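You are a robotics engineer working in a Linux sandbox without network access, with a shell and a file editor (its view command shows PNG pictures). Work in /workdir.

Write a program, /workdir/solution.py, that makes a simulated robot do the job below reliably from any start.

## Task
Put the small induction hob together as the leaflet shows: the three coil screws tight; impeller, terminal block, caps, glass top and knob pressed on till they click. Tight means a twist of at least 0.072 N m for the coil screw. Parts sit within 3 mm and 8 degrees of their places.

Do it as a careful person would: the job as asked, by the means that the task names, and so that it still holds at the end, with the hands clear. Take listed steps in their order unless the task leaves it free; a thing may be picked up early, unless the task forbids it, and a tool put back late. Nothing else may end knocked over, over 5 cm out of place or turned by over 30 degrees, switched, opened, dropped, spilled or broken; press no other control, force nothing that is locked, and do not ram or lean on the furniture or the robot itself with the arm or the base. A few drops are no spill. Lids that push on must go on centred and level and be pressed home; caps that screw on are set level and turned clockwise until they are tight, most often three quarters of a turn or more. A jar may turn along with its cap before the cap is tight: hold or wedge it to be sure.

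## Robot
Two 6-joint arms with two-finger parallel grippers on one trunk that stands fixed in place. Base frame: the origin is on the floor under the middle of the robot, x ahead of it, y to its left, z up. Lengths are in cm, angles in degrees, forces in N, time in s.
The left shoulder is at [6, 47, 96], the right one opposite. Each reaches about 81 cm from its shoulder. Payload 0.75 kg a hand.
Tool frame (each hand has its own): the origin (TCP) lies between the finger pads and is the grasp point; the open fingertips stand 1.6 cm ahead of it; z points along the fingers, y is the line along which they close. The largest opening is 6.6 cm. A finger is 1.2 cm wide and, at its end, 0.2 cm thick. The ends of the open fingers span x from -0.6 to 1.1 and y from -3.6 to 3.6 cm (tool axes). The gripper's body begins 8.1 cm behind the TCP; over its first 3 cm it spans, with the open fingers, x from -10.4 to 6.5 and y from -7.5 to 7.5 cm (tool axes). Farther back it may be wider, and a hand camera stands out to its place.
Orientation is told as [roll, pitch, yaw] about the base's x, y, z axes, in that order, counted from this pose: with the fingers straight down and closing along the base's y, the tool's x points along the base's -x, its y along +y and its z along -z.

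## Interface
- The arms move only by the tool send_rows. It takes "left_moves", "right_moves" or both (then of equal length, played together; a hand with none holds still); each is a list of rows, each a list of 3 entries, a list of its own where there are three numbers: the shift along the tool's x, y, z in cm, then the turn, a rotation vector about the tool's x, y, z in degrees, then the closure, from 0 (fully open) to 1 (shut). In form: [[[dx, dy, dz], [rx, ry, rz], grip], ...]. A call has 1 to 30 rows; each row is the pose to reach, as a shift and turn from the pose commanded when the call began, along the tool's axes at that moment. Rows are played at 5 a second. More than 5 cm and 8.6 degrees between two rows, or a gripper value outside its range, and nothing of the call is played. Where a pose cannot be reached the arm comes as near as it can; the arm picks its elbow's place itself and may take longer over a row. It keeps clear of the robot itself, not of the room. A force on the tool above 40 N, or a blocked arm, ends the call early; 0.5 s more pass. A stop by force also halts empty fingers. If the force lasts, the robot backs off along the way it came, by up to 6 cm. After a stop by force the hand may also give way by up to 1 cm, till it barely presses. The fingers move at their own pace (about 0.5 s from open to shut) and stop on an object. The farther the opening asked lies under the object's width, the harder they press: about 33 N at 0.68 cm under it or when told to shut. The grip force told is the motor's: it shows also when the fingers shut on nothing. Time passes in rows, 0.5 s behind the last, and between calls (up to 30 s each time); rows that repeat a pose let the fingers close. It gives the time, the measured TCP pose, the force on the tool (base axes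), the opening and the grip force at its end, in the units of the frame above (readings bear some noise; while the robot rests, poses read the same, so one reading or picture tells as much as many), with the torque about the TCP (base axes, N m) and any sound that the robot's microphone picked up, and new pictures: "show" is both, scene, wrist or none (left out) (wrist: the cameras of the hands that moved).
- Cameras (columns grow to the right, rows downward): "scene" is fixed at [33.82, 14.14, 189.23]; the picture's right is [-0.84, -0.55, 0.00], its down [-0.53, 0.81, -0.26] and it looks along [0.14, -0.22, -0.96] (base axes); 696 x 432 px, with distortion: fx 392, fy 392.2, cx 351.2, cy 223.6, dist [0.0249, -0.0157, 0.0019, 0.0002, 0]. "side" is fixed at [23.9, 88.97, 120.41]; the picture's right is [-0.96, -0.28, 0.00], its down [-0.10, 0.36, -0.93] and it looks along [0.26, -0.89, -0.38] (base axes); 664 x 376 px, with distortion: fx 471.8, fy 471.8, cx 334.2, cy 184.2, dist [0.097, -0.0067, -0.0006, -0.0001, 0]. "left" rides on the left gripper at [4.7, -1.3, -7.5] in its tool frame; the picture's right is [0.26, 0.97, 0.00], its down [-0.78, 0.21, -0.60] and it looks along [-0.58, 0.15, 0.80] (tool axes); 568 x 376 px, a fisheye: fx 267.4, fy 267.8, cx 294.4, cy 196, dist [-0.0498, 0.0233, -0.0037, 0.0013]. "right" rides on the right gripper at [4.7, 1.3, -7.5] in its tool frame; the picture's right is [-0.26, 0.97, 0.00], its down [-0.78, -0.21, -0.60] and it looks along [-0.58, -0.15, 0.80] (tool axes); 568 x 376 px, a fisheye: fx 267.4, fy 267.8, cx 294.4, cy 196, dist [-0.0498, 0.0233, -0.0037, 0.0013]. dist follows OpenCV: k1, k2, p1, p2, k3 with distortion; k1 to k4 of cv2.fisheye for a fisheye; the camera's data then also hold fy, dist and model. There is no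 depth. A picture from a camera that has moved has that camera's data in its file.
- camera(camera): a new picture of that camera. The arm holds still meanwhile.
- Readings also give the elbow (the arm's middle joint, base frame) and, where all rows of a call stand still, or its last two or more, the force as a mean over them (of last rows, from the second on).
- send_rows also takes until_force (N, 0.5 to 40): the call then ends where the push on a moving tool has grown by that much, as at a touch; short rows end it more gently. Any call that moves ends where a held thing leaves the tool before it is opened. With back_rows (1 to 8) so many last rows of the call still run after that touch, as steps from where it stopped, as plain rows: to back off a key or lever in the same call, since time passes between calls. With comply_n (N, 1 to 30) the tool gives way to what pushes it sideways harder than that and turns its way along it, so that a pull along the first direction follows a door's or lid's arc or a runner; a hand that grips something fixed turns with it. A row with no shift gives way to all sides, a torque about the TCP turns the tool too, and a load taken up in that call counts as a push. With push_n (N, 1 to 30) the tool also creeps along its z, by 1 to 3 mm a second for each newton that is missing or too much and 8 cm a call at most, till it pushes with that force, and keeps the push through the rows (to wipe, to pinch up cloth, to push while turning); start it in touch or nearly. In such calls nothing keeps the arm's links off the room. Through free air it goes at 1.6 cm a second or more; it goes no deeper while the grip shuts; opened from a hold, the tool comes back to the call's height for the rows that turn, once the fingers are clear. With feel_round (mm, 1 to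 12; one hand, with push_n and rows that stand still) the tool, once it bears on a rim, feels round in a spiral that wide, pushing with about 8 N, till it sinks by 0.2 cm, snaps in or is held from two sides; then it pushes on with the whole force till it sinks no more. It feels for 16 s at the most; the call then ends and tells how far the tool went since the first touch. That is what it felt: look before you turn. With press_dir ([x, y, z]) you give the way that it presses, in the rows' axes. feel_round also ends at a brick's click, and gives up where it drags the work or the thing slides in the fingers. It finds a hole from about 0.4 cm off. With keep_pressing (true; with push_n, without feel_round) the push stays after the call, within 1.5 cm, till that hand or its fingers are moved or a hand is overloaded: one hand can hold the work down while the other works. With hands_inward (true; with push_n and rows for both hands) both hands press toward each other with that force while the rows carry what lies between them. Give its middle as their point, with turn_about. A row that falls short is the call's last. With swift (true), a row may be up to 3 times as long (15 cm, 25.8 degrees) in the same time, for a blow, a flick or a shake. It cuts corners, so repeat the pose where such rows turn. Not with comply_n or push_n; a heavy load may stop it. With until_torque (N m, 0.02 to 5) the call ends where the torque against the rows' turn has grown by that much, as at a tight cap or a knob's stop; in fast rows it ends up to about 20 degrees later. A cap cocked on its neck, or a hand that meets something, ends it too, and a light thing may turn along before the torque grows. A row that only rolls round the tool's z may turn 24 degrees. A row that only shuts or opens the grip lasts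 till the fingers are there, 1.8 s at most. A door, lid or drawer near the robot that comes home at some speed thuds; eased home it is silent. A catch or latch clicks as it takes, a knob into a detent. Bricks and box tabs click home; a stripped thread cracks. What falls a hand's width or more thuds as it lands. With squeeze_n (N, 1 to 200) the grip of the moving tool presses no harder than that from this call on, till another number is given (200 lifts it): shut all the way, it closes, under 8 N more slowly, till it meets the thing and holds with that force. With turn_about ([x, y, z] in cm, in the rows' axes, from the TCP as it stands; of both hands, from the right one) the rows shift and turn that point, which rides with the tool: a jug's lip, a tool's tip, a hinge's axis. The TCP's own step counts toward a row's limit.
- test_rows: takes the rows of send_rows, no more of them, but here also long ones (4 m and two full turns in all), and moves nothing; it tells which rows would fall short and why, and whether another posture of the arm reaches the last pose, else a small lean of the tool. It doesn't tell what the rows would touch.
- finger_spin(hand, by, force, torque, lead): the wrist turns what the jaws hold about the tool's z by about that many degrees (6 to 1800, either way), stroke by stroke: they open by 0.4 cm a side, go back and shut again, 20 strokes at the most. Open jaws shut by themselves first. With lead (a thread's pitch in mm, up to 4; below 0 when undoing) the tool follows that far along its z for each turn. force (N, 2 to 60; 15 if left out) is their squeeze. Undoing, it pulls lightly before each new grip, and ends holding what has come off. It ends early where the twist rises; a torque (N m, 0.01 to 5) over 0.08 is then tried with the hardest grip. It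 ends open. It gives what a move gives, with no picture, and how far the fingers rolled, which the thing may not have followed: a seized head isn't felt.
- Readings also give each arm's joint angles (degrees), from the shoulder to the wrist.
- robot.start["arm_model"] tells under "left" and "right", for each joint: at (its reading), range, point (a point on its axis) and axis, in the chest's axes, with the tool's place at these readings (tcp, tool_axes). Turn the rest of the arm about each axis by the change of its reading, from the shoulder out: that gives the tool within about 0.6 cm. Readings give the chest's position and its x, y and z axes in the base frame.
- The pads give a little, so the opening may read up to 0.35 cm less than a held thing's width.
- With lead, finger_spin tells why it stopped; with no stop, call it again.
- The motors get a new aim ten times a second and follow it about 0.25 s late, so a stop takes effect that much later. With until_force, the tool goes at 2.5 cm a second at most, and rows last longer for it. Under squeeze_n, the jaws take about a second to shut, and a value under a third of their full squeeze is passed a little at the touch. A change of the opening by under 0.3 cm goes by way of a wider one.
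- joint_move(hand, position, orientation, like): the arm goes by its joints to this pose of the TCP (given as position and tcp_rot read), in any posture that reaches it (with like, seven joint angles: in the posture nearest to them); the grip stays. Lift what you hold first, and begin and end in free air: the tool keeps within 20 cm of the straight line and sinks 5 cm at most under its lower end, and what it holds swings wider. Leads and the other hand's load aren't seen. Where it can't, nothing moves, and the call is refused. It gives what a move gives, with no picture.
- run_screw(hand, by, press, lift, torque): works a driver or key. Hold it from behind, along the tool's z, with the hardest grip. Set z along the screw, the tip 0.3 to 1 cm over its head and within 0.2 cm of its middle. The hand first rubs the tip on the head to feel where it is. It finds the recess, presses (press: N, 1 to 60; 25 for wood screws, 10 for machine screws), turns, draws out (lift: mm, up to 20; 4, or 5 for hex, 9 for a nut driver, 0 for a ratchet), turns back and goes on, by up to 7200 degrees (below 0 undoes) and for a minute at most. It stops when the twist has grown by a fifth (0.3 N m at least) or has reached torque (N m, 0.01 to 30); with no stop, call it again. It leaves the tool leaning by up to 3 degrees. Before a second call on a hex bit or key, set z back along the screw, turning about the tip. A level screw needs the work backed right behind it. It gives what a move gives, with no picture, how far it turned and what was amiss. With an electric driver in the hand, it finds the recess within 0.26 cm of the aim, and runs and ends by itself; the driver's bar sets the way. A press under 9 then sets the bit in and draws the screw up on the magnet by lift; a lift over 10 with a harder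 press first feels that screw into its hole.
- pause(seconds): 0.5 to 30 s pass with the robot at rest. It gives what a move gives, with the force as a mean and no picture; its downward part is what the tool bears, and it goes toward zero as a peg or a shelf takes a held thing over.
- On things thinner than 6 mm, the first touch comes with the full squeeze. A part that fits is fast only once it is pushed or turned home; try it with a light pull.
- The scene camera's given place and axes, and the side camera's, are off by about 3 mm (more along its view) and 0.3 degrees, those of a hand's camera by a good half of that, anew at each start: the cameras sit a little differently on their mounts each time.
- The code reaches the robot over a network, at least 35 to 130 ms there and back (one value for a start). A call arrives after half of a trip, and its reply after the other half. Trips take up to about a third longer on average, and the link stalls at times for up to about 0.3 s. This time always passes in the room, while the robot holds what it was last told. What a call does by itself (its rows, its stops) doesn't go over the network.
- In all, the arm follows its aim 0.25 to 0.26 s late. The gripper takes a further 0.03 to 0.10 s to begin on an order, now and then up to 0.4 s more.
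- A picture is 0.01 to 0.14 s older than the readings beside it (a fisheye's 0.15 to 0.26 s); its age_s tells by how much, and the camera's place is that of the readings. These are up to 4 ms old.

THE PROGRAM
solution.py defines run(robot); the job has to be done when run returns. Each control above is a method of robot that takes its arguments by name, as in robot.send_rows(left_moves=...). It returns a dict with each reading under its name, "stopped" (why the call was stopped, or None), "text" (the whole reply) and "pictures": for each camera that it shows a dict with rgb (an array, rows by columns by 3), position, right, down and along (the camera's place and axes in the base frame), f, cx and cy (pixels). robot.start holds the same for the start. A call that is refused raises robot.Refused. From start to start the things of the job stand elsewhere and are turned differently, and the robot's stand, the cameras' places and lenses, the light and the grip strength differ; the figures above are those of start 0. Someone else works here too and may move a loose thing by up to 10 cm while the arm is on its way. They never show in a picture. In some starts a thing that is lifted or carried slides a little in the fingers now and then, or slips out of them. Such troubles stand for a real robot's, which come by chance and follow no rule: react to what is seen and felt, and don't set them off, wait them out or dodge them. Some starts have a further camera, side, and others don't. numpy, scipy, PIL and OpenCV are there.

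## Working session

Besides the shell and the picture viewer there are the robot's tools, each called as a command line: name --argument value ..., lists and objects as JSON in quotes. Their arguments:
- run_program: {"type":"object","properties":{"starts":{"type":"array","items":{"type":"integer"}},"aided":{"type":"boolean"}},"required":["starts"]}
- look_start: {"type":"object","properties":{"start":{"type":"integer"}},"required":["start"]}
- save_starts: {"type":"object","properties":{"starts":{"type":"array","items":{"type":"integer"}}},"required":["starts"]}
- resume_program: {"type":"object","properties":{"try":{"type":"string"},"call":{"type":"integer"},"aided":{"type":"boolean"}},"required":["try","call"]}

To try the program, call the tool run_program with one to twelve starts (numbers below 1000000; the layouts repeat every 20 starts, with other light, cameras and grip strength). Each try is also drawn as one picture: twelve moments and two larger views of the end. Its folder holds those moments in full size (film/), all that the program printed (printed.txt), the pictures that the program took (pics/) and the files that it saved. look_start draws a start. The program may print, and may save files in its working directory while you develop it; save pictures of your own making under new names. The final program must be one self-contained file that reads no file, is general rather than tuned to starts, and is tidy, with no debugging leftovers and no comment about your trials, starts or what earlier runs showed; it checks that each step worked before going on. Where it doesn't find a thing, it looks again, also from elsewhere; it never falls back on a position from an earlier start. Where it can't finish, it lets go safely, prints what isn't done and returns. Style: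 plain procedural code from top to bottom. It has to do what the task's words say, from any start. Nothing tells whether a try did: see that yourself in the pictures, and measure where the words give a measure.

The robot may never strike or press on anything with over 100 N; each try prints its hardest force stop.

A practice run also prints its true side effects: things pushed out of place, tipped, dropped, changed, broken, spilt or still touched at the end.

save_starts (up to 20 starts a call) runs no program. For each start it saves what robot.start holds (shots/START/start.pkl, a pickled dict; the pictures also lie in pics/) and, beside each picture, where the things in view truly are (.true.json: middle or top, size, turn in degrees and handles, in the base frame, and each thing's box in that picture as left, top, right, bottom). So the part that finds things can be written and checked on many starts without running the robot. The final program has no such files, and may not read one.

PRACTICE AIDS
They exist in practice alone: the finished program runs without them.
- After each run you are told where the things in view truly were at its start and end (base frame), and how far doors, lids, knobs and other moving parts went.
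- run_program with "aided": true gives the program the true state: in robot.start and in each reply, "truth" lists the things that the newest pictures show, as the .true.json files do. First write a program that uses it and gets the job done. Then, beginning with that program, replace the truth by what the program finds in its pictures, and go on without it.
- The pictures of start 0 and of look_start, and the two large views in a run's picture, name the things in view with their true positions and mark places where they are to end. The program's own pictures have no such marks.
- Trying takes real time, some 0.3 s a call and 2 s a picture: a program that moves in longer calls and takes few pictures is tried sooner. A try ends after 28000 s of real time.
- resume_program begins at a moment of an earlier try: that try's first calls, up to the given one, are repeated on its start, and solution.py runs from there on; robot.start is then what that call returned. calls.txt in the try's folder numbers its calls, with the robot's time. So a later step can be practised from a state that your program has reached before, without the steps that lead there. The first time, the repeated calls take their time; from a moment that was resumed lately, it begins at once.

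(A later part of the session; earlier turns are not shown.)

View /tmp/a.png

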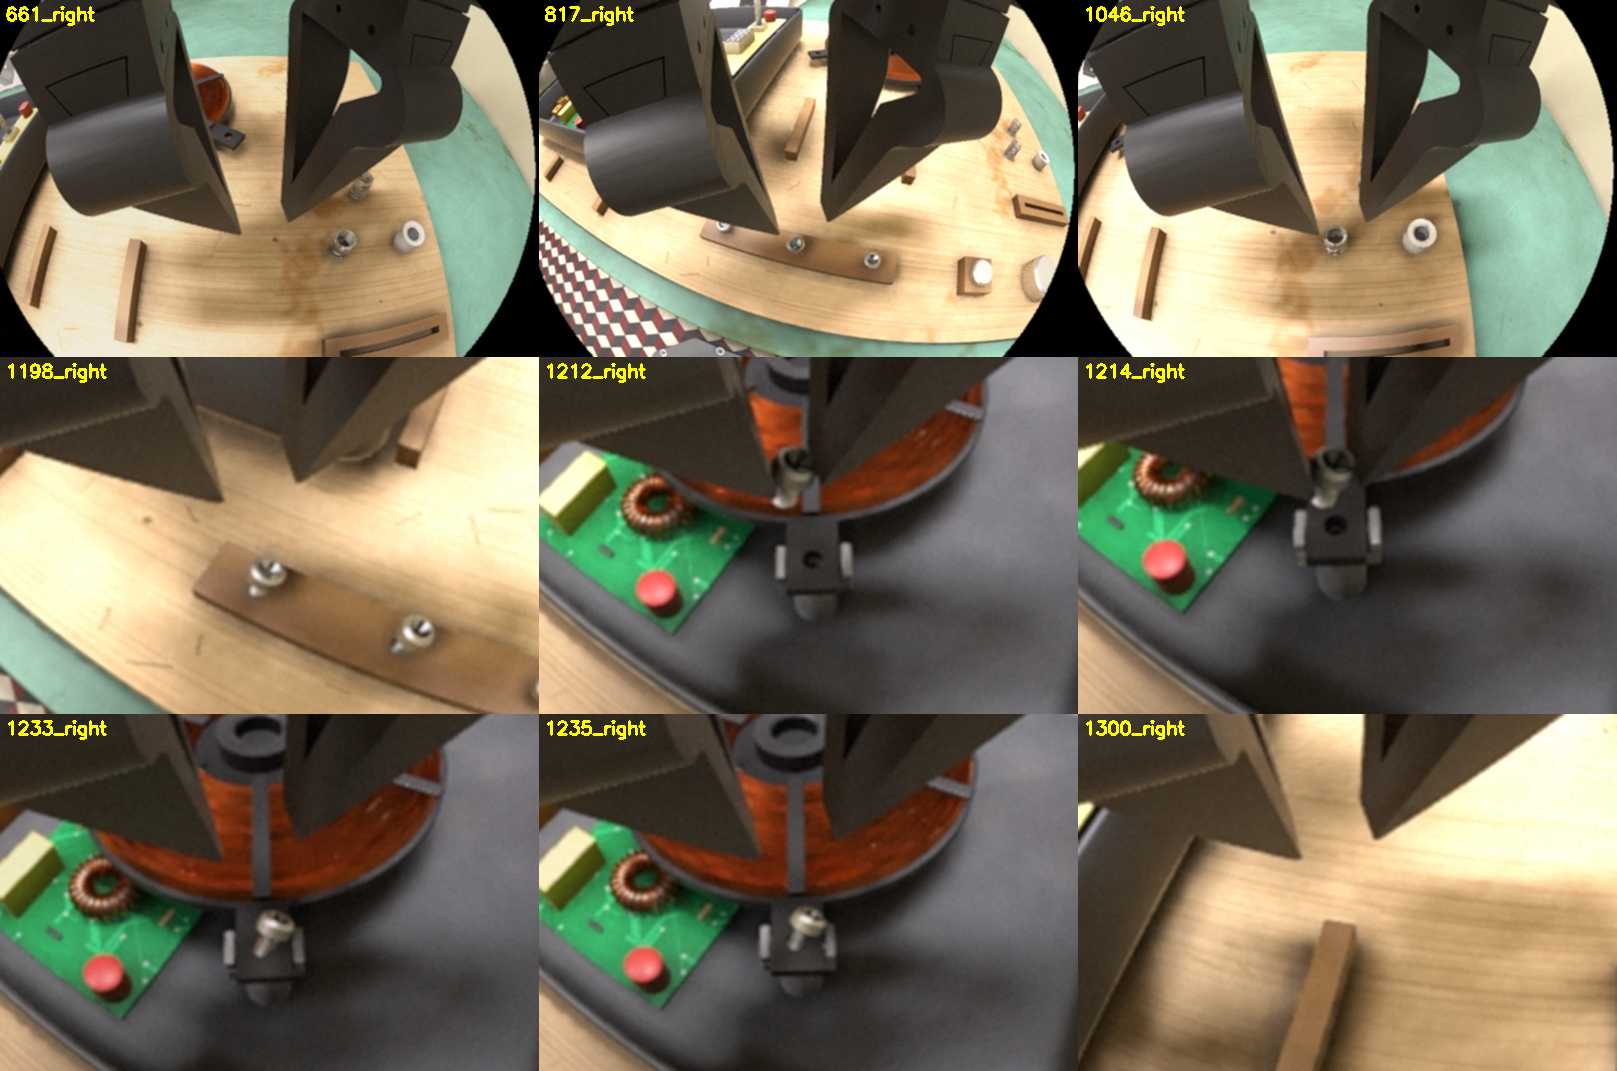

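```bash
cd /workdir && wc -l src/* && cat src/h_fit.py
```

```text
    68 src/a_math.py
   137 src/b2_kit.py
   127 src/b_solids.py
   301 src/c_arm.py
   281 src/d_vision.py
   300 src/e_survey.py
   189 src/f_plan.py
   216 src/g_slide.py
   257 src/h_fit.py
   179 src/i_screws.py
   163 src/j_glass.py
    96 src/k_run.py
  2314 total
# ----------------------------------------------------------------------------
# Picking parts up and setting them in
# ----------------------------------------------------------------------------

# Where a seat may truly lie, beside the place that the pictures give.
SPOTS = 0.05 * np.array(list(itertools.product(range(-7, 8), repeat=2)))


def refit_part(part, views, spread):
    before = part.pose
    support = refit(part, views, np.multiply(spread, (1, 1, 1, 1, 1, bool(KINDS[part.name].period) + 1e-4)), bench.things + bench.rests)
    note("refit", part.name, round(support, 2), six_of(inv(before) @ part.pose))
    return support


def stood_up(pose, point):
    """A pose, turned upright about one of its points."""
    return shift(*carry(pose, point)) @ turn(z=yaw_of(pose)) @ inv(shift(*point))


def pick_up(part, arm, grip, hold):
    """Look closely where a part is, grip it, a little higher if the jaws meet its rest, and lift it;
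    a round one that leans is first drawn upright in a loose grip."""
    leaning = not KINDS[part.name].period and tilt_of(part.pose)

    def gripping_pose():
        return (stood_up(part.pose, grip.tip) if leaning else part.pose) @ hold

    arm.grip = closure(grip.opening)
    travel({arm.name: shift(z=3.5) @ gripping_pose()})
    if refit_part(part, [look(arm)], FLAT) < 0.4:
        raise Setback(f"the {part.name} is not where it was")
    goal = gripping_pose()
    learn_lead(arm)
    go(arm, shift(z=2) @ goal, 1.5)
    for heights in (1.5, 0.9, 0.4, 0), (0.4, 0), (0.4, 0):
        home_in(arm, goal, heights)
        note("at grasp", miss(arm, goal), arm.force)
        if norm(miss(arm, goal)) > 0.35:
            raise Setback(f"the fingers landed on the {part.name}")
        set_gap([arm], 0, 6)
        note("soft", arm.gap, arm.grip_force)
        if arm.gap < grip.width + 0.4:
            break
        set_gap([arm], grip.opening)
        goal = shift(z=0.1) @ goal
    if leaning > 10:
        goal = stood_up(part.pose, (0, 0, 0)) @ hold
        home_in(arm, goal, (0,))
    set_gap([arm], 0)
    note("closed", miss(arm, goal), arm.gap)
    if abs(arm.gap - grip.width) > 0.15:
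        raise Setback(f"the fingers missed the {part.name}")
    arm.cargo, arm.held = part, shift(*-(miss(arm, goal) @ goal[:3, :3]) * (1, 0, 1)) @ inv(hold)
    arm.aim = arm.q
    creep(arm, shift(z=0.8) @ arm.pose)
    go(arm, shift(z=3) @ goal, 0.7)


def see_in_hand(arm, part):
    """Correct a held part's pose, as it can shift and swing between the pads; gives the view with the part masked."""
    view, pivot = look(arm), shift(*FINGERTIP - (0, 0, 0.4))
    loose = KINDS[part.name].period > 0

    def fit(slip, sink, sway, swing, handicap):
        def arrange(numbers):
            part.pose = view.tool.pose @ pivot @ nudge(numbers) @ turn(y=swing) @ inv(pivot) @ arm.held

        arrange(np.zeros(6))
        adjust([sighting(view, part, bench.things)], arrange, (slip, 0.03, sink, 0.3 + loose, sway, 0.01 + 2 * loose))
        return support_of([sighting(view, part, bench.things)]) - handicap, part.pose

    if part.name == "screw":
        fits = [fit(0.12, 0.08, 4, swing, abs(swing) / 250) for swing in range(-20, 21, 10)]
    else:
        fits = [fit(0.15, 0.08, 1 + 3 * loose, 0, 0), fit(0.5, 0.4, 6, 0, 0.12)]
    support, part.pose = max(fits, key=lambda fit: fit[0])
    note("in hand", round(support, 2), six_of(inv(view.tool.pose @ pivot) @ part.pose @ inv(arm.held) @ pivot), np.array([fit[0] for fit in fits]))
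    arm.held = inv(view.tool.pose) @ part.pose
    if support < 0.25:
        raise Setback(f"the {part.name} is not seen in the hand")
    return blank_out([view], [part])[0]


def press(arm, catches):
    """Press down harder and harder till more than so many catches hold."""
    for force in (8, 13, 18, 23):
        if link.catches <= catches:
            arm.load = np.array([0, 0, -force])
            follow({arm.name: [shift(z=min(miss(arm, aimed(arm))[2], 0) - 0.04) @ aimed(arm)] * 2})
            note("press", force, tip_of(arm.pose), arm.force, link.catches - catches)
    arm.load = np.zeros(3)


def press_on(point):
    """Press with shut fingers on a point of the hob, if a hand gets there."""
    base, catches = bench.base, link.catches
    yaws, leans = np.transpose(list(itertools.product(ALL_ROUND, LEANS)))
    holds = np.array([grasp(point, yaw, lean) for yaw, lean in zip(yaws, leans)])
    clear = clearance(shift(z=0.2) @ base.pose @ holds, 0, bench.things) > 0
    costs = {hand: np.where(clear, strain(arm, base.pose @ holds) + (leans / 18) ** 2, np.inf) for hand, arm in arms.items()}
    hand = min(costs, key=lambda hand: costs[hand].min())
    if costs[hand].min() < np.inf:
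        arm, hold = arms[hand], holds[costs[hand].argmin()]
        arm.grip = 1.0
        travel({hand: shift(z=3) @ base.pose @ hold})
        confirm(base, [look(arm)])
        home_in(arm, base.pose @ hold, (2.2, 1.4, 0.8))
        lower(arm, base.pose @ hold)
        press(arm, catches)
        let_go([arm], 0)


def mend_catches():
    """Press the caps home again if a catch has been heard to pop."""
    for name, place, _ in STEPS:
        if name == "cap" and link.catches < bench.catches:
            press_on(np.add(place, (0, 0, 1.2)))
    if link.catches < bench.catches:
        raise Setback("a catch has come undone")


def jiggle(arm):
    """Shake the wrist a little while the hand bears down, so that its part drops the last bit."""
    wrist, arm.load = arm.pose @ shift(z=-HAND), np.array([0, 0, -4])
    sways = [(*polar(0.3, angle), 1.5 * np.sin(np.radians(angle * 2 / 3))) for angle in range(0, 1080, 70)]
    follow({arm.name: [wrist @ turn(*sway) @ shift(z=HAND) for sway in [*sways, (0, 0, 0)]]})
    arm.load = np.zeros(3)


def seating_pose(arm, place):
    """The tool's pose that has the held part at a place, leaning about its foot as far as the arm's reach demands."""
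    goal, foot = place @ inv(arm.held), shift(*place[:3, 3])
    x, y = np.degrees((within_reach(arm, goal) - goal)[:2, 3] / HAND)
    return foot @ turn(-y, x) @ inv(foot) @ goal


def hover_over(arm, part, seat):
    """Bring a held part close over its seat, looking at both on the way; gives the tool's pose that seats it."""
    base = bench.base
    views = [see_in_hand(arm, part)]
    confirm(base, views, 0.15)
    learn_lead(arm)
    go(arm, shift(z=2.1) @ seating_pose(arm, base.pose @ seat), 1.5)
    confirm(base, [*views, see_in_hand(arm, part)], 0.15)
    mark()
    goal = seating_pose(arm, base.pose @ seat)
    askew = np.radians(tilt_of(inv(base.pose) @ goal @ arm.held)) * radius_of(part.shape)
    note("room", clearance(goal[None], arm.gap, [base]), strain(arm, goal), askew)
    if askew > 0.15 or clearance(goal[None], arm.gap, [base])[0] < -0.25 or tip_of(inv(arm.held))[2] < -0.1:
        raise Setback(f"the {part.name} has slid in the fingers")
    return goal


def likeliest(tried):
    """Where a seat most likely lies, given the spots at which the part has not gone in."""
    odds = np.exp(-0.5 * (norm(SPOTS, axis=1) / 0.12) ** 2)
    for spot in tried:
        odds *= 1 - 0.7 * np.exp(-0.5 * (norm(SPOTS - spot, axis=1) / 0.09) ** 2)
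    return SPOTS[odds.argmax()]


def set_in(arm, part, seat, how):
    """Lower a held part till it sits, trying next to each spot where it does not, and press it home if it is one that clicks."""
    catches, tried = link.catches, []
    travel({arm.name: shift(z=4) @ bench.base.pose @ seat @ inv(arm.held)})
    for _ in range(4):
        goal, heights = hover_over(arm, part, seat), (1.8, 1.4)
        for _ in range(3):
            aim = shift(*likeliest(tried)) @ goal
            home_in(arm, aim, heights)
            height = lower(arm, aim)
            if height < 0.42 and how == "click":
                press(arm, catches)
                note("seated", miss(arm, goal))
                if link.catches > catches:
                    return
            elif height < 0.42:
                jiggle(arm)
                note("seated", miss(arm, goal))
                if not KINDS[part.name].period or miss(arm, goal)[2] < 0.16 + 0.02 * len(tried):
                    return
            tried.append(miss(arm, goal)[:2])
            heights = (height + 0.7, height + 0.35)
        go(arm, shift(z=3.5) @ goal, 1)
    raise Setback(f"the {part.name} does not go in")


def sits_right(arm, part, seat, tolerance):
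    """Look whether a part that has been let go sits in its place, and how it lies if it does not."""
    view = look(arm)
    part.pose = bench.base.pose @ seat
    confirm(bench.base, [view], 0.15)
    place = part.pose = bench.base.pose @ seat
    fits = [(refit_part(part, [view], (0.1, 0.1, 0.15, 2, 2, 2)) + 0.1, part.pose)]
    if fits[0][0] < 0.65:
        for tilt in [(0, 0), *[polar(lean, angle) for lean in (15, 32) for angle in range(0, 360, 30)]]:
            part.pose = place @ shift(z=0.4) @ turn(*tilt)
            fits.append((refit(part, [view], (0.04, 0.04, 0.15, 6, 6, 1), bench.things), part.pose))
    support, part.pose = max(fits, key=lambda fit: fit[0])
    mark()
    error = six_of(inv(place) @ part.pose)
    note("sits", support, error)
    if support < 0.5:
        raise Setback(f"the {part.name} is not seen in its place")
    askew = np.radians(norm(error[3:5])) * radius_of(part.shape)
    return norm(error[:3]) < tolerance and norm(error[3:]) < (3 if KINDS[part.name].period else 8) and askew < 1.4 * tolerance


def set_down(arm, place):
    """Stand what the hand holds at a place."""
    goal = place @ inv(arm.held)
    travel({arm.name: shift(z=2) @ goal})
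    home_in(arm, goal, (1.6, 1.2))
    lower(arm, goal)


def best_way(part, seat):
    """The easiest way to take a part from where it lies to a pose in the base's frame."""
    ways = ways_to_fit(part, seat, bench.base.shape, [bench.board, *bench.things, *bench.rests])
    costs = [way.cost + strain(way.arm, bench.base.pose @ seat @ way.put) for way in ways]
    if min(costs, default=np.inf) == np.inf:
        raise Setback(f"there is no way to get the {part.name} to its place")
    return ways[np.argmin(costs)]


def fit_part(name, place, how):
    part, seat = next_of(name, bench.things), shift(*place)
    way = best_way(part, seat)
    arm = way.arm
    note("----", name, arm.name, round(tilt_of(way.take @ DOWN)), way.cost)
    source, hold, catches = part.pose @ way.take @ inv(way.put), way.take, link.catches
    for tolerance in (0.2, 0.22, 0.25, 0.3):
        pick_up(part, arm, way.grip, hold)
        arm.held = arm.held @ hold @ inv(way.put)
        try:
            set_in(arm, part, seat, how)
        except Setback:
            if arm.gap > way.grip.width / 2:
                set_down(arm, source)
            raise
        let_go([arm], way.grip.opening)
        part.pose, hold = bench.base.pose @ seat, way.put
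        if link.catches > catches if how == "click" else sits_right(arm, part, seat, tolerance):
            build_in(part, place, how)
            return
        note("DOUBT")
    raise Setback(f"the {name} does not sit right")


def build_in(part, place, how):
    """From now on the part counts as a piece of the base."""
    bench.things = [thing for thing in bench.things if thing is not part]
    bench.base.shape = bench.base.shape + moved(part.shape, *place)
    bench.catches += how == "click"
```

```bash
cd /workdir && cat src/e_survey.py src/k_run.py
```

```text
# ----------------------------------------------------------------------------
# Finding things
# ----------------------------------------------------------------------------

bench = SimpleNamespace(board=None, base=None, glass=None, things=[], rests=[], stations={}, catches=0)

# The share of a thing's edges and colour that must be seen for it to count as found.
SURE = 0.38


def thing_at(shape, pose, name=None):
    """A thing; a large one counts as stray once it may lie elsewhere than on the board."""
    return SimpleNamespace(name=name, shape=shape, pose=pose, stray=False)


def level():
    return bench.board.pose[2, 3]


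def rest_pose(arm):
    return hand_at(arm.shoulder + (27, 0, 2), 0)


def find_board(view):
    """The board as the scene camera shows it; the size of the coil's disc tells its height."""
    middle = (arms["left"].shoulder + arms["right"].shoulder) / 2 + (48, 0, 0)
    discs = [best_match(COIL[:1], [view], middle - (0, 0, drop), (30, 60), [0], 0.4) for drop in np.arange(3, 40, 1.5)]
    middle[2] = max(discs, key=lambda disc: disc[0])[1][2, 3] - 1
    rough = best_match(BOARD, [view], middle, 25, np.arange(-90, 90), 0.7)[1]
    boards = [best_match(BOARD, [view], rough[:3, 3] + (0, 0, rise), 4, yaw_of(rough) + np.arange(-2, 2.2, 0.5), 0.35)
              for rise in np.arange(-4, 4.1, 0.5)]
    return thing_at(BOARD, max(boards, key=lambda board: board[0])[1])


def viewpoint(arm, place, swing, height=11):
    """A pose from which a hand's camera sees a place, facing by a swing beside the way from the shoulder."""
    way = place[:2] - arm.shoulder[:2]
    tip = way - polar(6, bearing(way) + swing)
    lean = np.clip((norm(tip) - 48) * 1.5, -10, 14)
    tip = arm.shoulder[:2] + polar(min(norm(tip), 60), bearing(tip))
    return hand_at((*tip, level() + height), bearing(way) + swing, lean)


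def board_viewpoints(arm, swing):
    """Poses from which a hand's camera covers its half of the board, from the outer end inward."""
    side = np.sign(arm.shoulder[1])
    return [viewpoint(arm, carry(bench.board.pose, (x, side * y, 0)), side * swing * (-1) ** number, 11 if number else 17)
            for number, (x, y) in enumerate(((-9, 38), (9, 36), (8, 21), (-9, 24), (-10, 8), (4, 4)))]


def working_viewpoints(arm):
    """Poses over the near side of the board in which the wrist is rolled and leaned as it is at work."""
    side = np.sign(arm.shoulder[1])
    poses = []
    for y, swing, lean in (9, 0, 30), (11, 60, 25), (12, 135, 0), (14, -60, 25), (22, -135, 0), (36, -90, 0):
        place = carry(bench.board.pose, (-9, side * y, 10.5))
        poses.append(hand_at(place, bearing(place - arm.shoulder) - side * swing, lean))
    return poses


def look_from(arm, poses):
    """Pictures from each of these poses above the things."""
    arm.grip = 0.0
    travel({arm.name: poses[0]})
    views = [look(arm)]
    for pose in poses[1:]:
        go(arm, pose)
        views.append(look(arm))
    return views


def look_over(swing=18):
    return [view for arm in arms.values() for view in look_from(arm, board_viewpoints(arm, swing))]


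def features_of(view):
    """Distinct spots in a picture laid flat on the board: their places there, rays and descriptions."""
    cell = 0.13
    corner = (*(view.pose[:2, 3] + 15 * view.pose[:2, 2] - 32), level())
    grid = grid_of(corner, (500, 500), cell)
    pixels = project(view, grid)
    usable = (sample(view.free, pixels) > 0.9) & (norm(grid - view.pose[:3, 3], axis=-1) < 42)
    grey = np.sqrt(sample(view.image, pixels, cv2.INTER_CUBIC).mean(-1).clip(0, 2)) * 180
    spots, descriptions = cv2.SIFT_create(1500, contrastThreshold=0.006).detectAndCompute(
        grey.astype(np.uint8), cv2.erode(usable.astype(np.uint8), np.ones((9, 9))))
    places = np.array([(spot.pt[1], spot.pt[0], 0) for spot in spots]) * cell + corner
    return places, carry(inv(view.pose), places), descriptions


def align_arms(views):
    """Fit the arms' errors so that the rays to each spot that two pictures share meet; the spots tell the board's height."""
    features = [features_of(view) for view in views]
    numbers, rays = [], []
    for (i, first), (j, second) in itertools.combinations(enumerate(features), 2):
        near = (cdist(first[0], second[0]) < 8).astype(np.uint8)
        for best, *rest in filter(None, cv2.BFMatcher().knnMatch(first[2], second[2], 2, near)):
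            if rest and best.distance < min(0.7 * rest[0].distance, 220):
                numbers.append((i, j))
                rays.append((first[1][best.queryIdx], second[1][best.trainIdx]))
    numbers, rays = np.transpose(numbers), np.swapaxes(rays, 0, 1)

    def crossings():
        poses = np.array([view.pose for view in views])[numbers]
        (a, b), (u, v) = poses[..., :3, 3], np.einsum("knij,knj->kni", poses[..., :3, :3], rays)
        normal = np.cross(u, v)
        size = norm(normal, axis=1)
        return ((b - a) * normal).sum(1) / size, a + u * ((np.cross(b - a, v) * normal).sum(1) / size ** 2)[:, None]

    def misfit(errors, weights):
        set_errors(errors, views)
        return np.r_[crossings()[0] * weights, errors / np.tile(ERROR_SPREAD, 2)]

    errors = np.r_[arms["left"].errors, arms["right"].errors]
    for scale in (2, 1, 0.5, 0.3, 0.15, 0.1, 0.06, 0.06):
        weights = 1 / np.hypot(scale, crossings()[0])
        errors = least_squares(misfit, errors, args=(weights ** 2 * scale,), method="lm", ftol=1e-2).x
        set_errors(errors, views)
    gaps, spots = crossings()
    heights = spots[abs(gaps) < 0.08, 2]
    votes = (abs(heights - heights[:, None]) < 0.2).sum(1) * np.exp(-0.5 * (heights - level()) ** 2)
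    bench.board.pose[2, 3] = heights[votes.argmax()]


def set_errors(numbers, views):
    for arm, errors in zip(arms.values(), numbers[:30].reshape(2, 15)):
        arm.errors = errors.copy()
    for view in views:
        place_view(view)


def calibrate(views, things, widths):
    """Fit both arms' errors, the board's height and the things' places to all the pictures at once."""
    starts = [thing.pose for thing in things]

    def arrange(numbers):
        set_errors(numbers, views)
        for thing, start, (x, y, yaw) in zip(things, starts, numbers[31:].reshape(-1, 3)):
            thing.pose = start @ shift(x, y, numbers[30]) @ turn(z=yaw)

    numbers = np.r_[arms["left"].errors, arms["right"].errors, np.zeros(1 + 3 * len(things))]
    arrange(numbers)
    for view in views:
        mask_view(view)
    sightings = [sighting(view, thing, things) for view in views for thing in things] + [finger_sighting(view) for view in views]
    adjust(sightings, arrange, np.r_[ERROR_SPREAD, ERROR_SPREAD, np.ones(len(numbers) - 30)], widths, numbers)
    return support_of(sightings)


def blank_out(views, things):
    """Copies of the views in which these things are masked."""
    corners = np.array(list(itertools.product((1, -1), repeat=2)))[:, None]
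    copies = []
    for view in views:
        free = view.free.copy()
        for thing in things:
            for solid in thing.shape:
                plan = corners * (solid.hx - solid.corner, solid.hy - solid.corner) + polar(solid.corner + 0.2, np.arange(0, 360, 20)).T
                plan = np.vstack([carry(turn(z=solid.yaw), np.insert(plan.reshape(-1, 2), 2, 0, axis=1))[:, :2] + solid[:2], outline(solid)[0]])
                points = carry(thing.pose, np.vstack([np.insert(plan, 2, z, axis=1) for z in (solid.z0, solid.z1)]))
                points = points[(points - view.pose[:3, 3]) @ view.pose[:3, 2] > 0]
                if len(points):
                    cv2.fillConvexPoly(free, cv2.convexHull(project(view, points).round().astype(np.int32)), 0)
        copies.append(SimpleNamespace(**{**vars(view), "free": free}))
    return copies


def tint_map(tint, views, places, height):
    """How well the colour at a height above each place fits a tint, from 0 to 1."""
    board = np.dstack(plan_view(views, places[::4, ::4] * (1, 1, 0), level())[2:])
    board = np.median(board[board.min(-1) >= min(0.1, board.min(-1).max())], axis=0)
    colour = cv2.blur(np.dstack(plan_view(views, places, height)[2:]), (3, 3))
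    return np.clip(np.log((colour + 0.02) / (board + 0.02)) @ tint, 0, 1)


def nearest_views(views, place, count=5):
    """The views that show a place from closest by."""
    def remoteness(view):
        return norm(view.pose[:3, 3] - place) + 20 * (1 - sample(view.free, project(view, place[None, None]))[0, 0])

    return sorted(views, key=remoteness)[:count]


def search_steps(kind):
    """The size of the cells, and the yaws, in which a kind of thing is looked for."""
    size = max(norm(solid[:2]) + max(solid.hx, solid.hy) for solid in kind.shape if "t" in solid.use)
    cell = min(0.08 + 0.03 * size, 0.4)
    return cell, np.linspace(0, kind.period, int(np.radians(kind.period) * size / cell / 1.5) + 1, endpoint=False)


def find(alike, views):
    """The likeliest poses on the board for things of one kind; where they were last seen counts for something."""
    name, shape, kind = alike[0].name, alike[0].shape, KINDS[alike[0].name]
    cell, yaws = search_steps(kind)
    reach = abs(bench.board.pose[:2, :2]) @ BOARD[0][2:4] - 1.2
    spread = FLAT * (1, 1, 1, 1, 1, bool(kind.period) + 1e-4)
    guesses = []
    for foot in kind.feet:
        scores, places = match(shape, views, carry(bench.board.pose, (0, 0, foot)), reach, yaws, cell)
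        fit = 0.4 + 0.6 * tint_map(kind.tint, views, places, shape[0].z1) if kind.tint else np.ones(places.shape[:2])
        familiar = 0.12 * np.any([norm(places - thing.pose[:3, 3], axis=-1) < 0.5 for thing in alike], axis=0)
        best = scores.max(0) * fit
        for _ in range(3 + len(alike)):
            i, j = np.unravel_index((best + familiar).argmax(), best.shape)
            near = nearest_views(views, places[i, j])
            for flip in (0, kind.period / 2) if name in ("base", "fan frame") else (0,):
                thing = thing_at(shape, shift(*places[i, j]) @ turn(z=yaws[scores[:, i, j].argmax()] + flip))
                support = refit(thing, near, spread, [thing_at(kind.rest, thing.pose)])
                if support < 0.7 and len(kind.feet) > 1 and bench.things:
                    refit(thing, near, ASKEW)
                    support = refit(thing, near, ASKEW) - 0.05
                guesses.append((0.6 * support * fit[i, j] + 0.4 * best[i, j] + familiar[i, j], thing.pose))
            best[norm(places - places[i, j], axis=-1) < 1.2] = -1
    guesses.sort(key=lambda guess: -guess[0])
    note("find", name, np.array([sureness for sureness, _ in guesses[:len(alike) + 1]]), *[pose[:3, 3] for _, pose in guesses[:len(alike) + 1]])
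    return [pose for sureness, pose in guesses[:len(alike)] if sureness > SURE]


def locate(things, views):
    """Find things on the board, kind by kind, each in what the earlier ones leave in view; gives those that are missing."""
    missing = []
    for _, alike in itertools.groupby(things, lambda thing: thing.name):
        alike = list(alike)
        poses = find(alike, views)
        for thing, pose in zip(alike, poses):
            thing.pose = pose
        missing += alike[len(poses):]
        views = blank_out(views, alike[:len(poses)])
    return missing


def locate_surely(things, views):
    """Find things in these views and, if need be, in more from elsewhere."""
    for swing in (-18, 45):
        if not locate(things, views):
            return
        views += look_over(swing)
    missing = locate(things, views)
    if missing:
        raise Setback(f"the {missing[0].name} is nowhere to be seen")


def find_stray(thing, views):
    """Find a thing round where it last was, at any height and tilt, for it may lie on the hob or on the table."""
    cell, yaws = search_steps(KINDS[thing.name])
    shape, lie = (UPRIGHT_DRIVER, LYING) if thing is bench.driver else (thing.shape, np.eye(4))
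    fits = [(0.0, thing.pose)]
    for lean, ways in (0, [0]), (12, range(0, 360, 60)), (24, range(0, 360, 30)):
        guesses = []
        for way in ways if max(fit[0] for fit in fits) < 0.7 else ():
            frame = shift(*thing.pose[:2, 3], level()) @ turn(*polar(lean, way))
            framed = [SimpleNamespace(**{**vars(view), "pose": inv(frame) @ view.pose}) for view in views]
            for height in np.arange(BOARD[0].z0, 6 + lean / 12, 0.6):
                score, pose = best_match(thing.shape, framed, np.array([0, 0, height]), 9, yaws, cell)
                guesses.append((score, frame @ pose))
        for _, pose in sorted(guesses, key=lambda guess: -guess[0])[:6]:
            guess = thing_at(shape, pose @ lie)
            refit(guess, views, ASKEW)
            fits.append((refit(guess, views, ASKEW), guess.pose @ inv(lie)))
    support, pose = max(fits, key=lambda fit: fit[0])
    note("stray", thing.name, np.sort([fit[0] for fit in fits])[::-1], six_of(pose))
    if support > 0.52:
        thing.pose = pose
    return support > 0.52


def look_round(thing):
    """Close pictures of where a thing last was."""
    arm = nearest_arm(thing)
    return look_from(arm, [viewpoint(arm, thing.pose[:3, 3], swing, 15) for swing in (-45, -15, 15, 45)])


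def square_up(poses):
    """Of the turns at which each thing looks the same, take the one nearest to its pose among these."""
    for thing, pose in zip(bench.things, poses):
        period, askew = KINDS[thing.name].period, yaw_of(inv(pose) @ thing.pose)
        thing.pose = thing.pose @ turn(z=(wrap(askew, period) if period else 0) - askew)


def survey():
    """Look the board over with all cameras, learn the arms' errors, and find every thing."""
    for arm in arms.values():
        go_through({arm.name: [shift(z=4) @ aimed(arm), rest_pose(arm)]})
    bench.board = find_board(look())
    views = [view for arm in arms.values() for view in look_from(arm, board_viewpoints(arm, 18) + working_viewpoints(arm))]
    align_arms(views)
    yaws = yaw_of(bench.board.pose) + np.arange(-1.5, 1.6, 0.5)
    bench.board.pose = best_match(BOARD, views, bench.board.pose[:3, 3], 2.5, yaws, 0.3)[1]
    things = [thing_at(kind.shape, np.eye(4), name) for name, kind in KINDS.items() for _ in range(COUNTS.get(name, 1))]
    locate_surely(things[:3], views)
    for widths in (5, 5, 4, 4, 3, 3, 2, 2, 1.5, 1.5, 1), (2, 2, 1.5, 1.5, 1, 1, 1):
        calibrate(views, [bench.board, *things[:3]], widths)
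    locate_surely(things, views)
    calibrate(views, [bench.board, *things], (2, 1.5, 1, 1))
    bench.things = things
    bench.glass, bench.base, bench.driver = (thing for thing in things if thing.name in ("glass top", "base", "screwdriver"))
    bench.home, bench.driver_home = bench.base.pose, bench.driver.pose
    square_up([bench.home] * len(things))
    bench.rests = [thing_at(KINDS[thing.name].rest, thing.pose) for thing in things if KINDS[thing.name].rest]


# ----------------------------------------------------------------------------
# The whole job
# ----------------------------------------------------------------------------

def station_for(number):
    if number not in bench.stations:
        bench.stations = dict(enumerate(plan_stations(STEPS[number:]), number))
        note("stations", *[six_of(station)[[0, 1, 5]].round() for station in bench.stations.values()])
    return bench.stations[number]


def do_step(number):
    """Do one of the steps inside the base, which is first moved to suit it unless the part has fallen onto it."""
    name, place, how = STEPS[number]
    mend_catches()
    if how == "drive" and not is_near(bench.driver.pose, bench.driver_home, 1.6):
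        put_driver_back()
    if room_for(BASE_PLAN, bench.base.pose[None], [next_of(name, bench.things)])[0] > -1.5:
        move_base(station_for(number))
    if how == "drive":
        tighten(place)
    else:
        fit_part(name, place, how)


def lay_driver_aside():
    move_driver(beside_board(bench.driver_home))


def put_driver_back():
    move_driver(bench.driver_home)


def withdraw():
    """Open the fingers and take both hands clear of everything."""
    for arm in arms.values():
        if arm.held is not None:
            arm.cargo.pose, arm.cargo.stray = arm.pose @ arm.held, radius_of(arm.cargo.shape) > 4
        let_go([arm], arm.gap + 0.9)
    if bench.board:
        travel({})


def take_stock():
    """After a setback: find out anew where everything is."""
    if bench.things:
        views, board, poses = look_over(), bench.board.pose, [thing.pose for thing in bench.things]
        refit(bench.board, views, (0.5, 0.5, 0.001, 0.001, 0.001, 1), bench.things)
        note("board", six_of(inv(board) @ bench.board.pose))
        for rest in bench.rests:
            rest.pose = bench.board.pose @ inv(board) @ rest.pose
        for thing in bench.things:
            thing.stray = thing.stray and find_stray(thing, look_round(thing))
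        views = blank_out(views, [thing for thing in bench.things if thing.stray])
        locate_surely([thing for thing in bench.things if not thing.stray], views)
        square_up(poses)
        bench.stations = {}


def persevere(task, action, *arguments):
    """Try an action several times; gives whether it came off."""
    for attempt in range(8):
        try:
            if attempt:
                withdraw()
                take_stock()
            action(*arguments)
            return True
        except Exception as setback:
            print(f"Could not {task}: {setback}.")
            note("SETBACK", setback, "" if isinstance(setback, Setback) else traceback.format_exc())
    return False


def list_tasks():
    return [
        ("find the parts", survey),
        ("slide the glass top aside", put_glass_aside),
        *[("tighten a screw" if how == "drive" else f"fit the {name}", do_step, number) for number, (name, _, how) in enumerate(STEPS)],
        ("lay the screwdriver aside", lay_driver_aside),
        ("set the glass top on", fit_glass),
        ("press the glass top home", press_glass_home),
        ("fit the knob", fit_part, "knob", (STRIP_X, SHAFT_Y, 6.9), "click"),
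        ("put the screwdriver back", put_driver_back),
        ("take the hands clear", withdraw),
    ]


def run(robot):
    connect(robot)
    tasks = list_tasks()
    while tasks and persevere(*tasks[0]):
        tasks.pop(0)
    if tasks:
        persevere(*tasks.pop())
    print("Not done: " + ", ".join(task[0] for task in tasks) + "." if tasks else "The hob is put together.")
```

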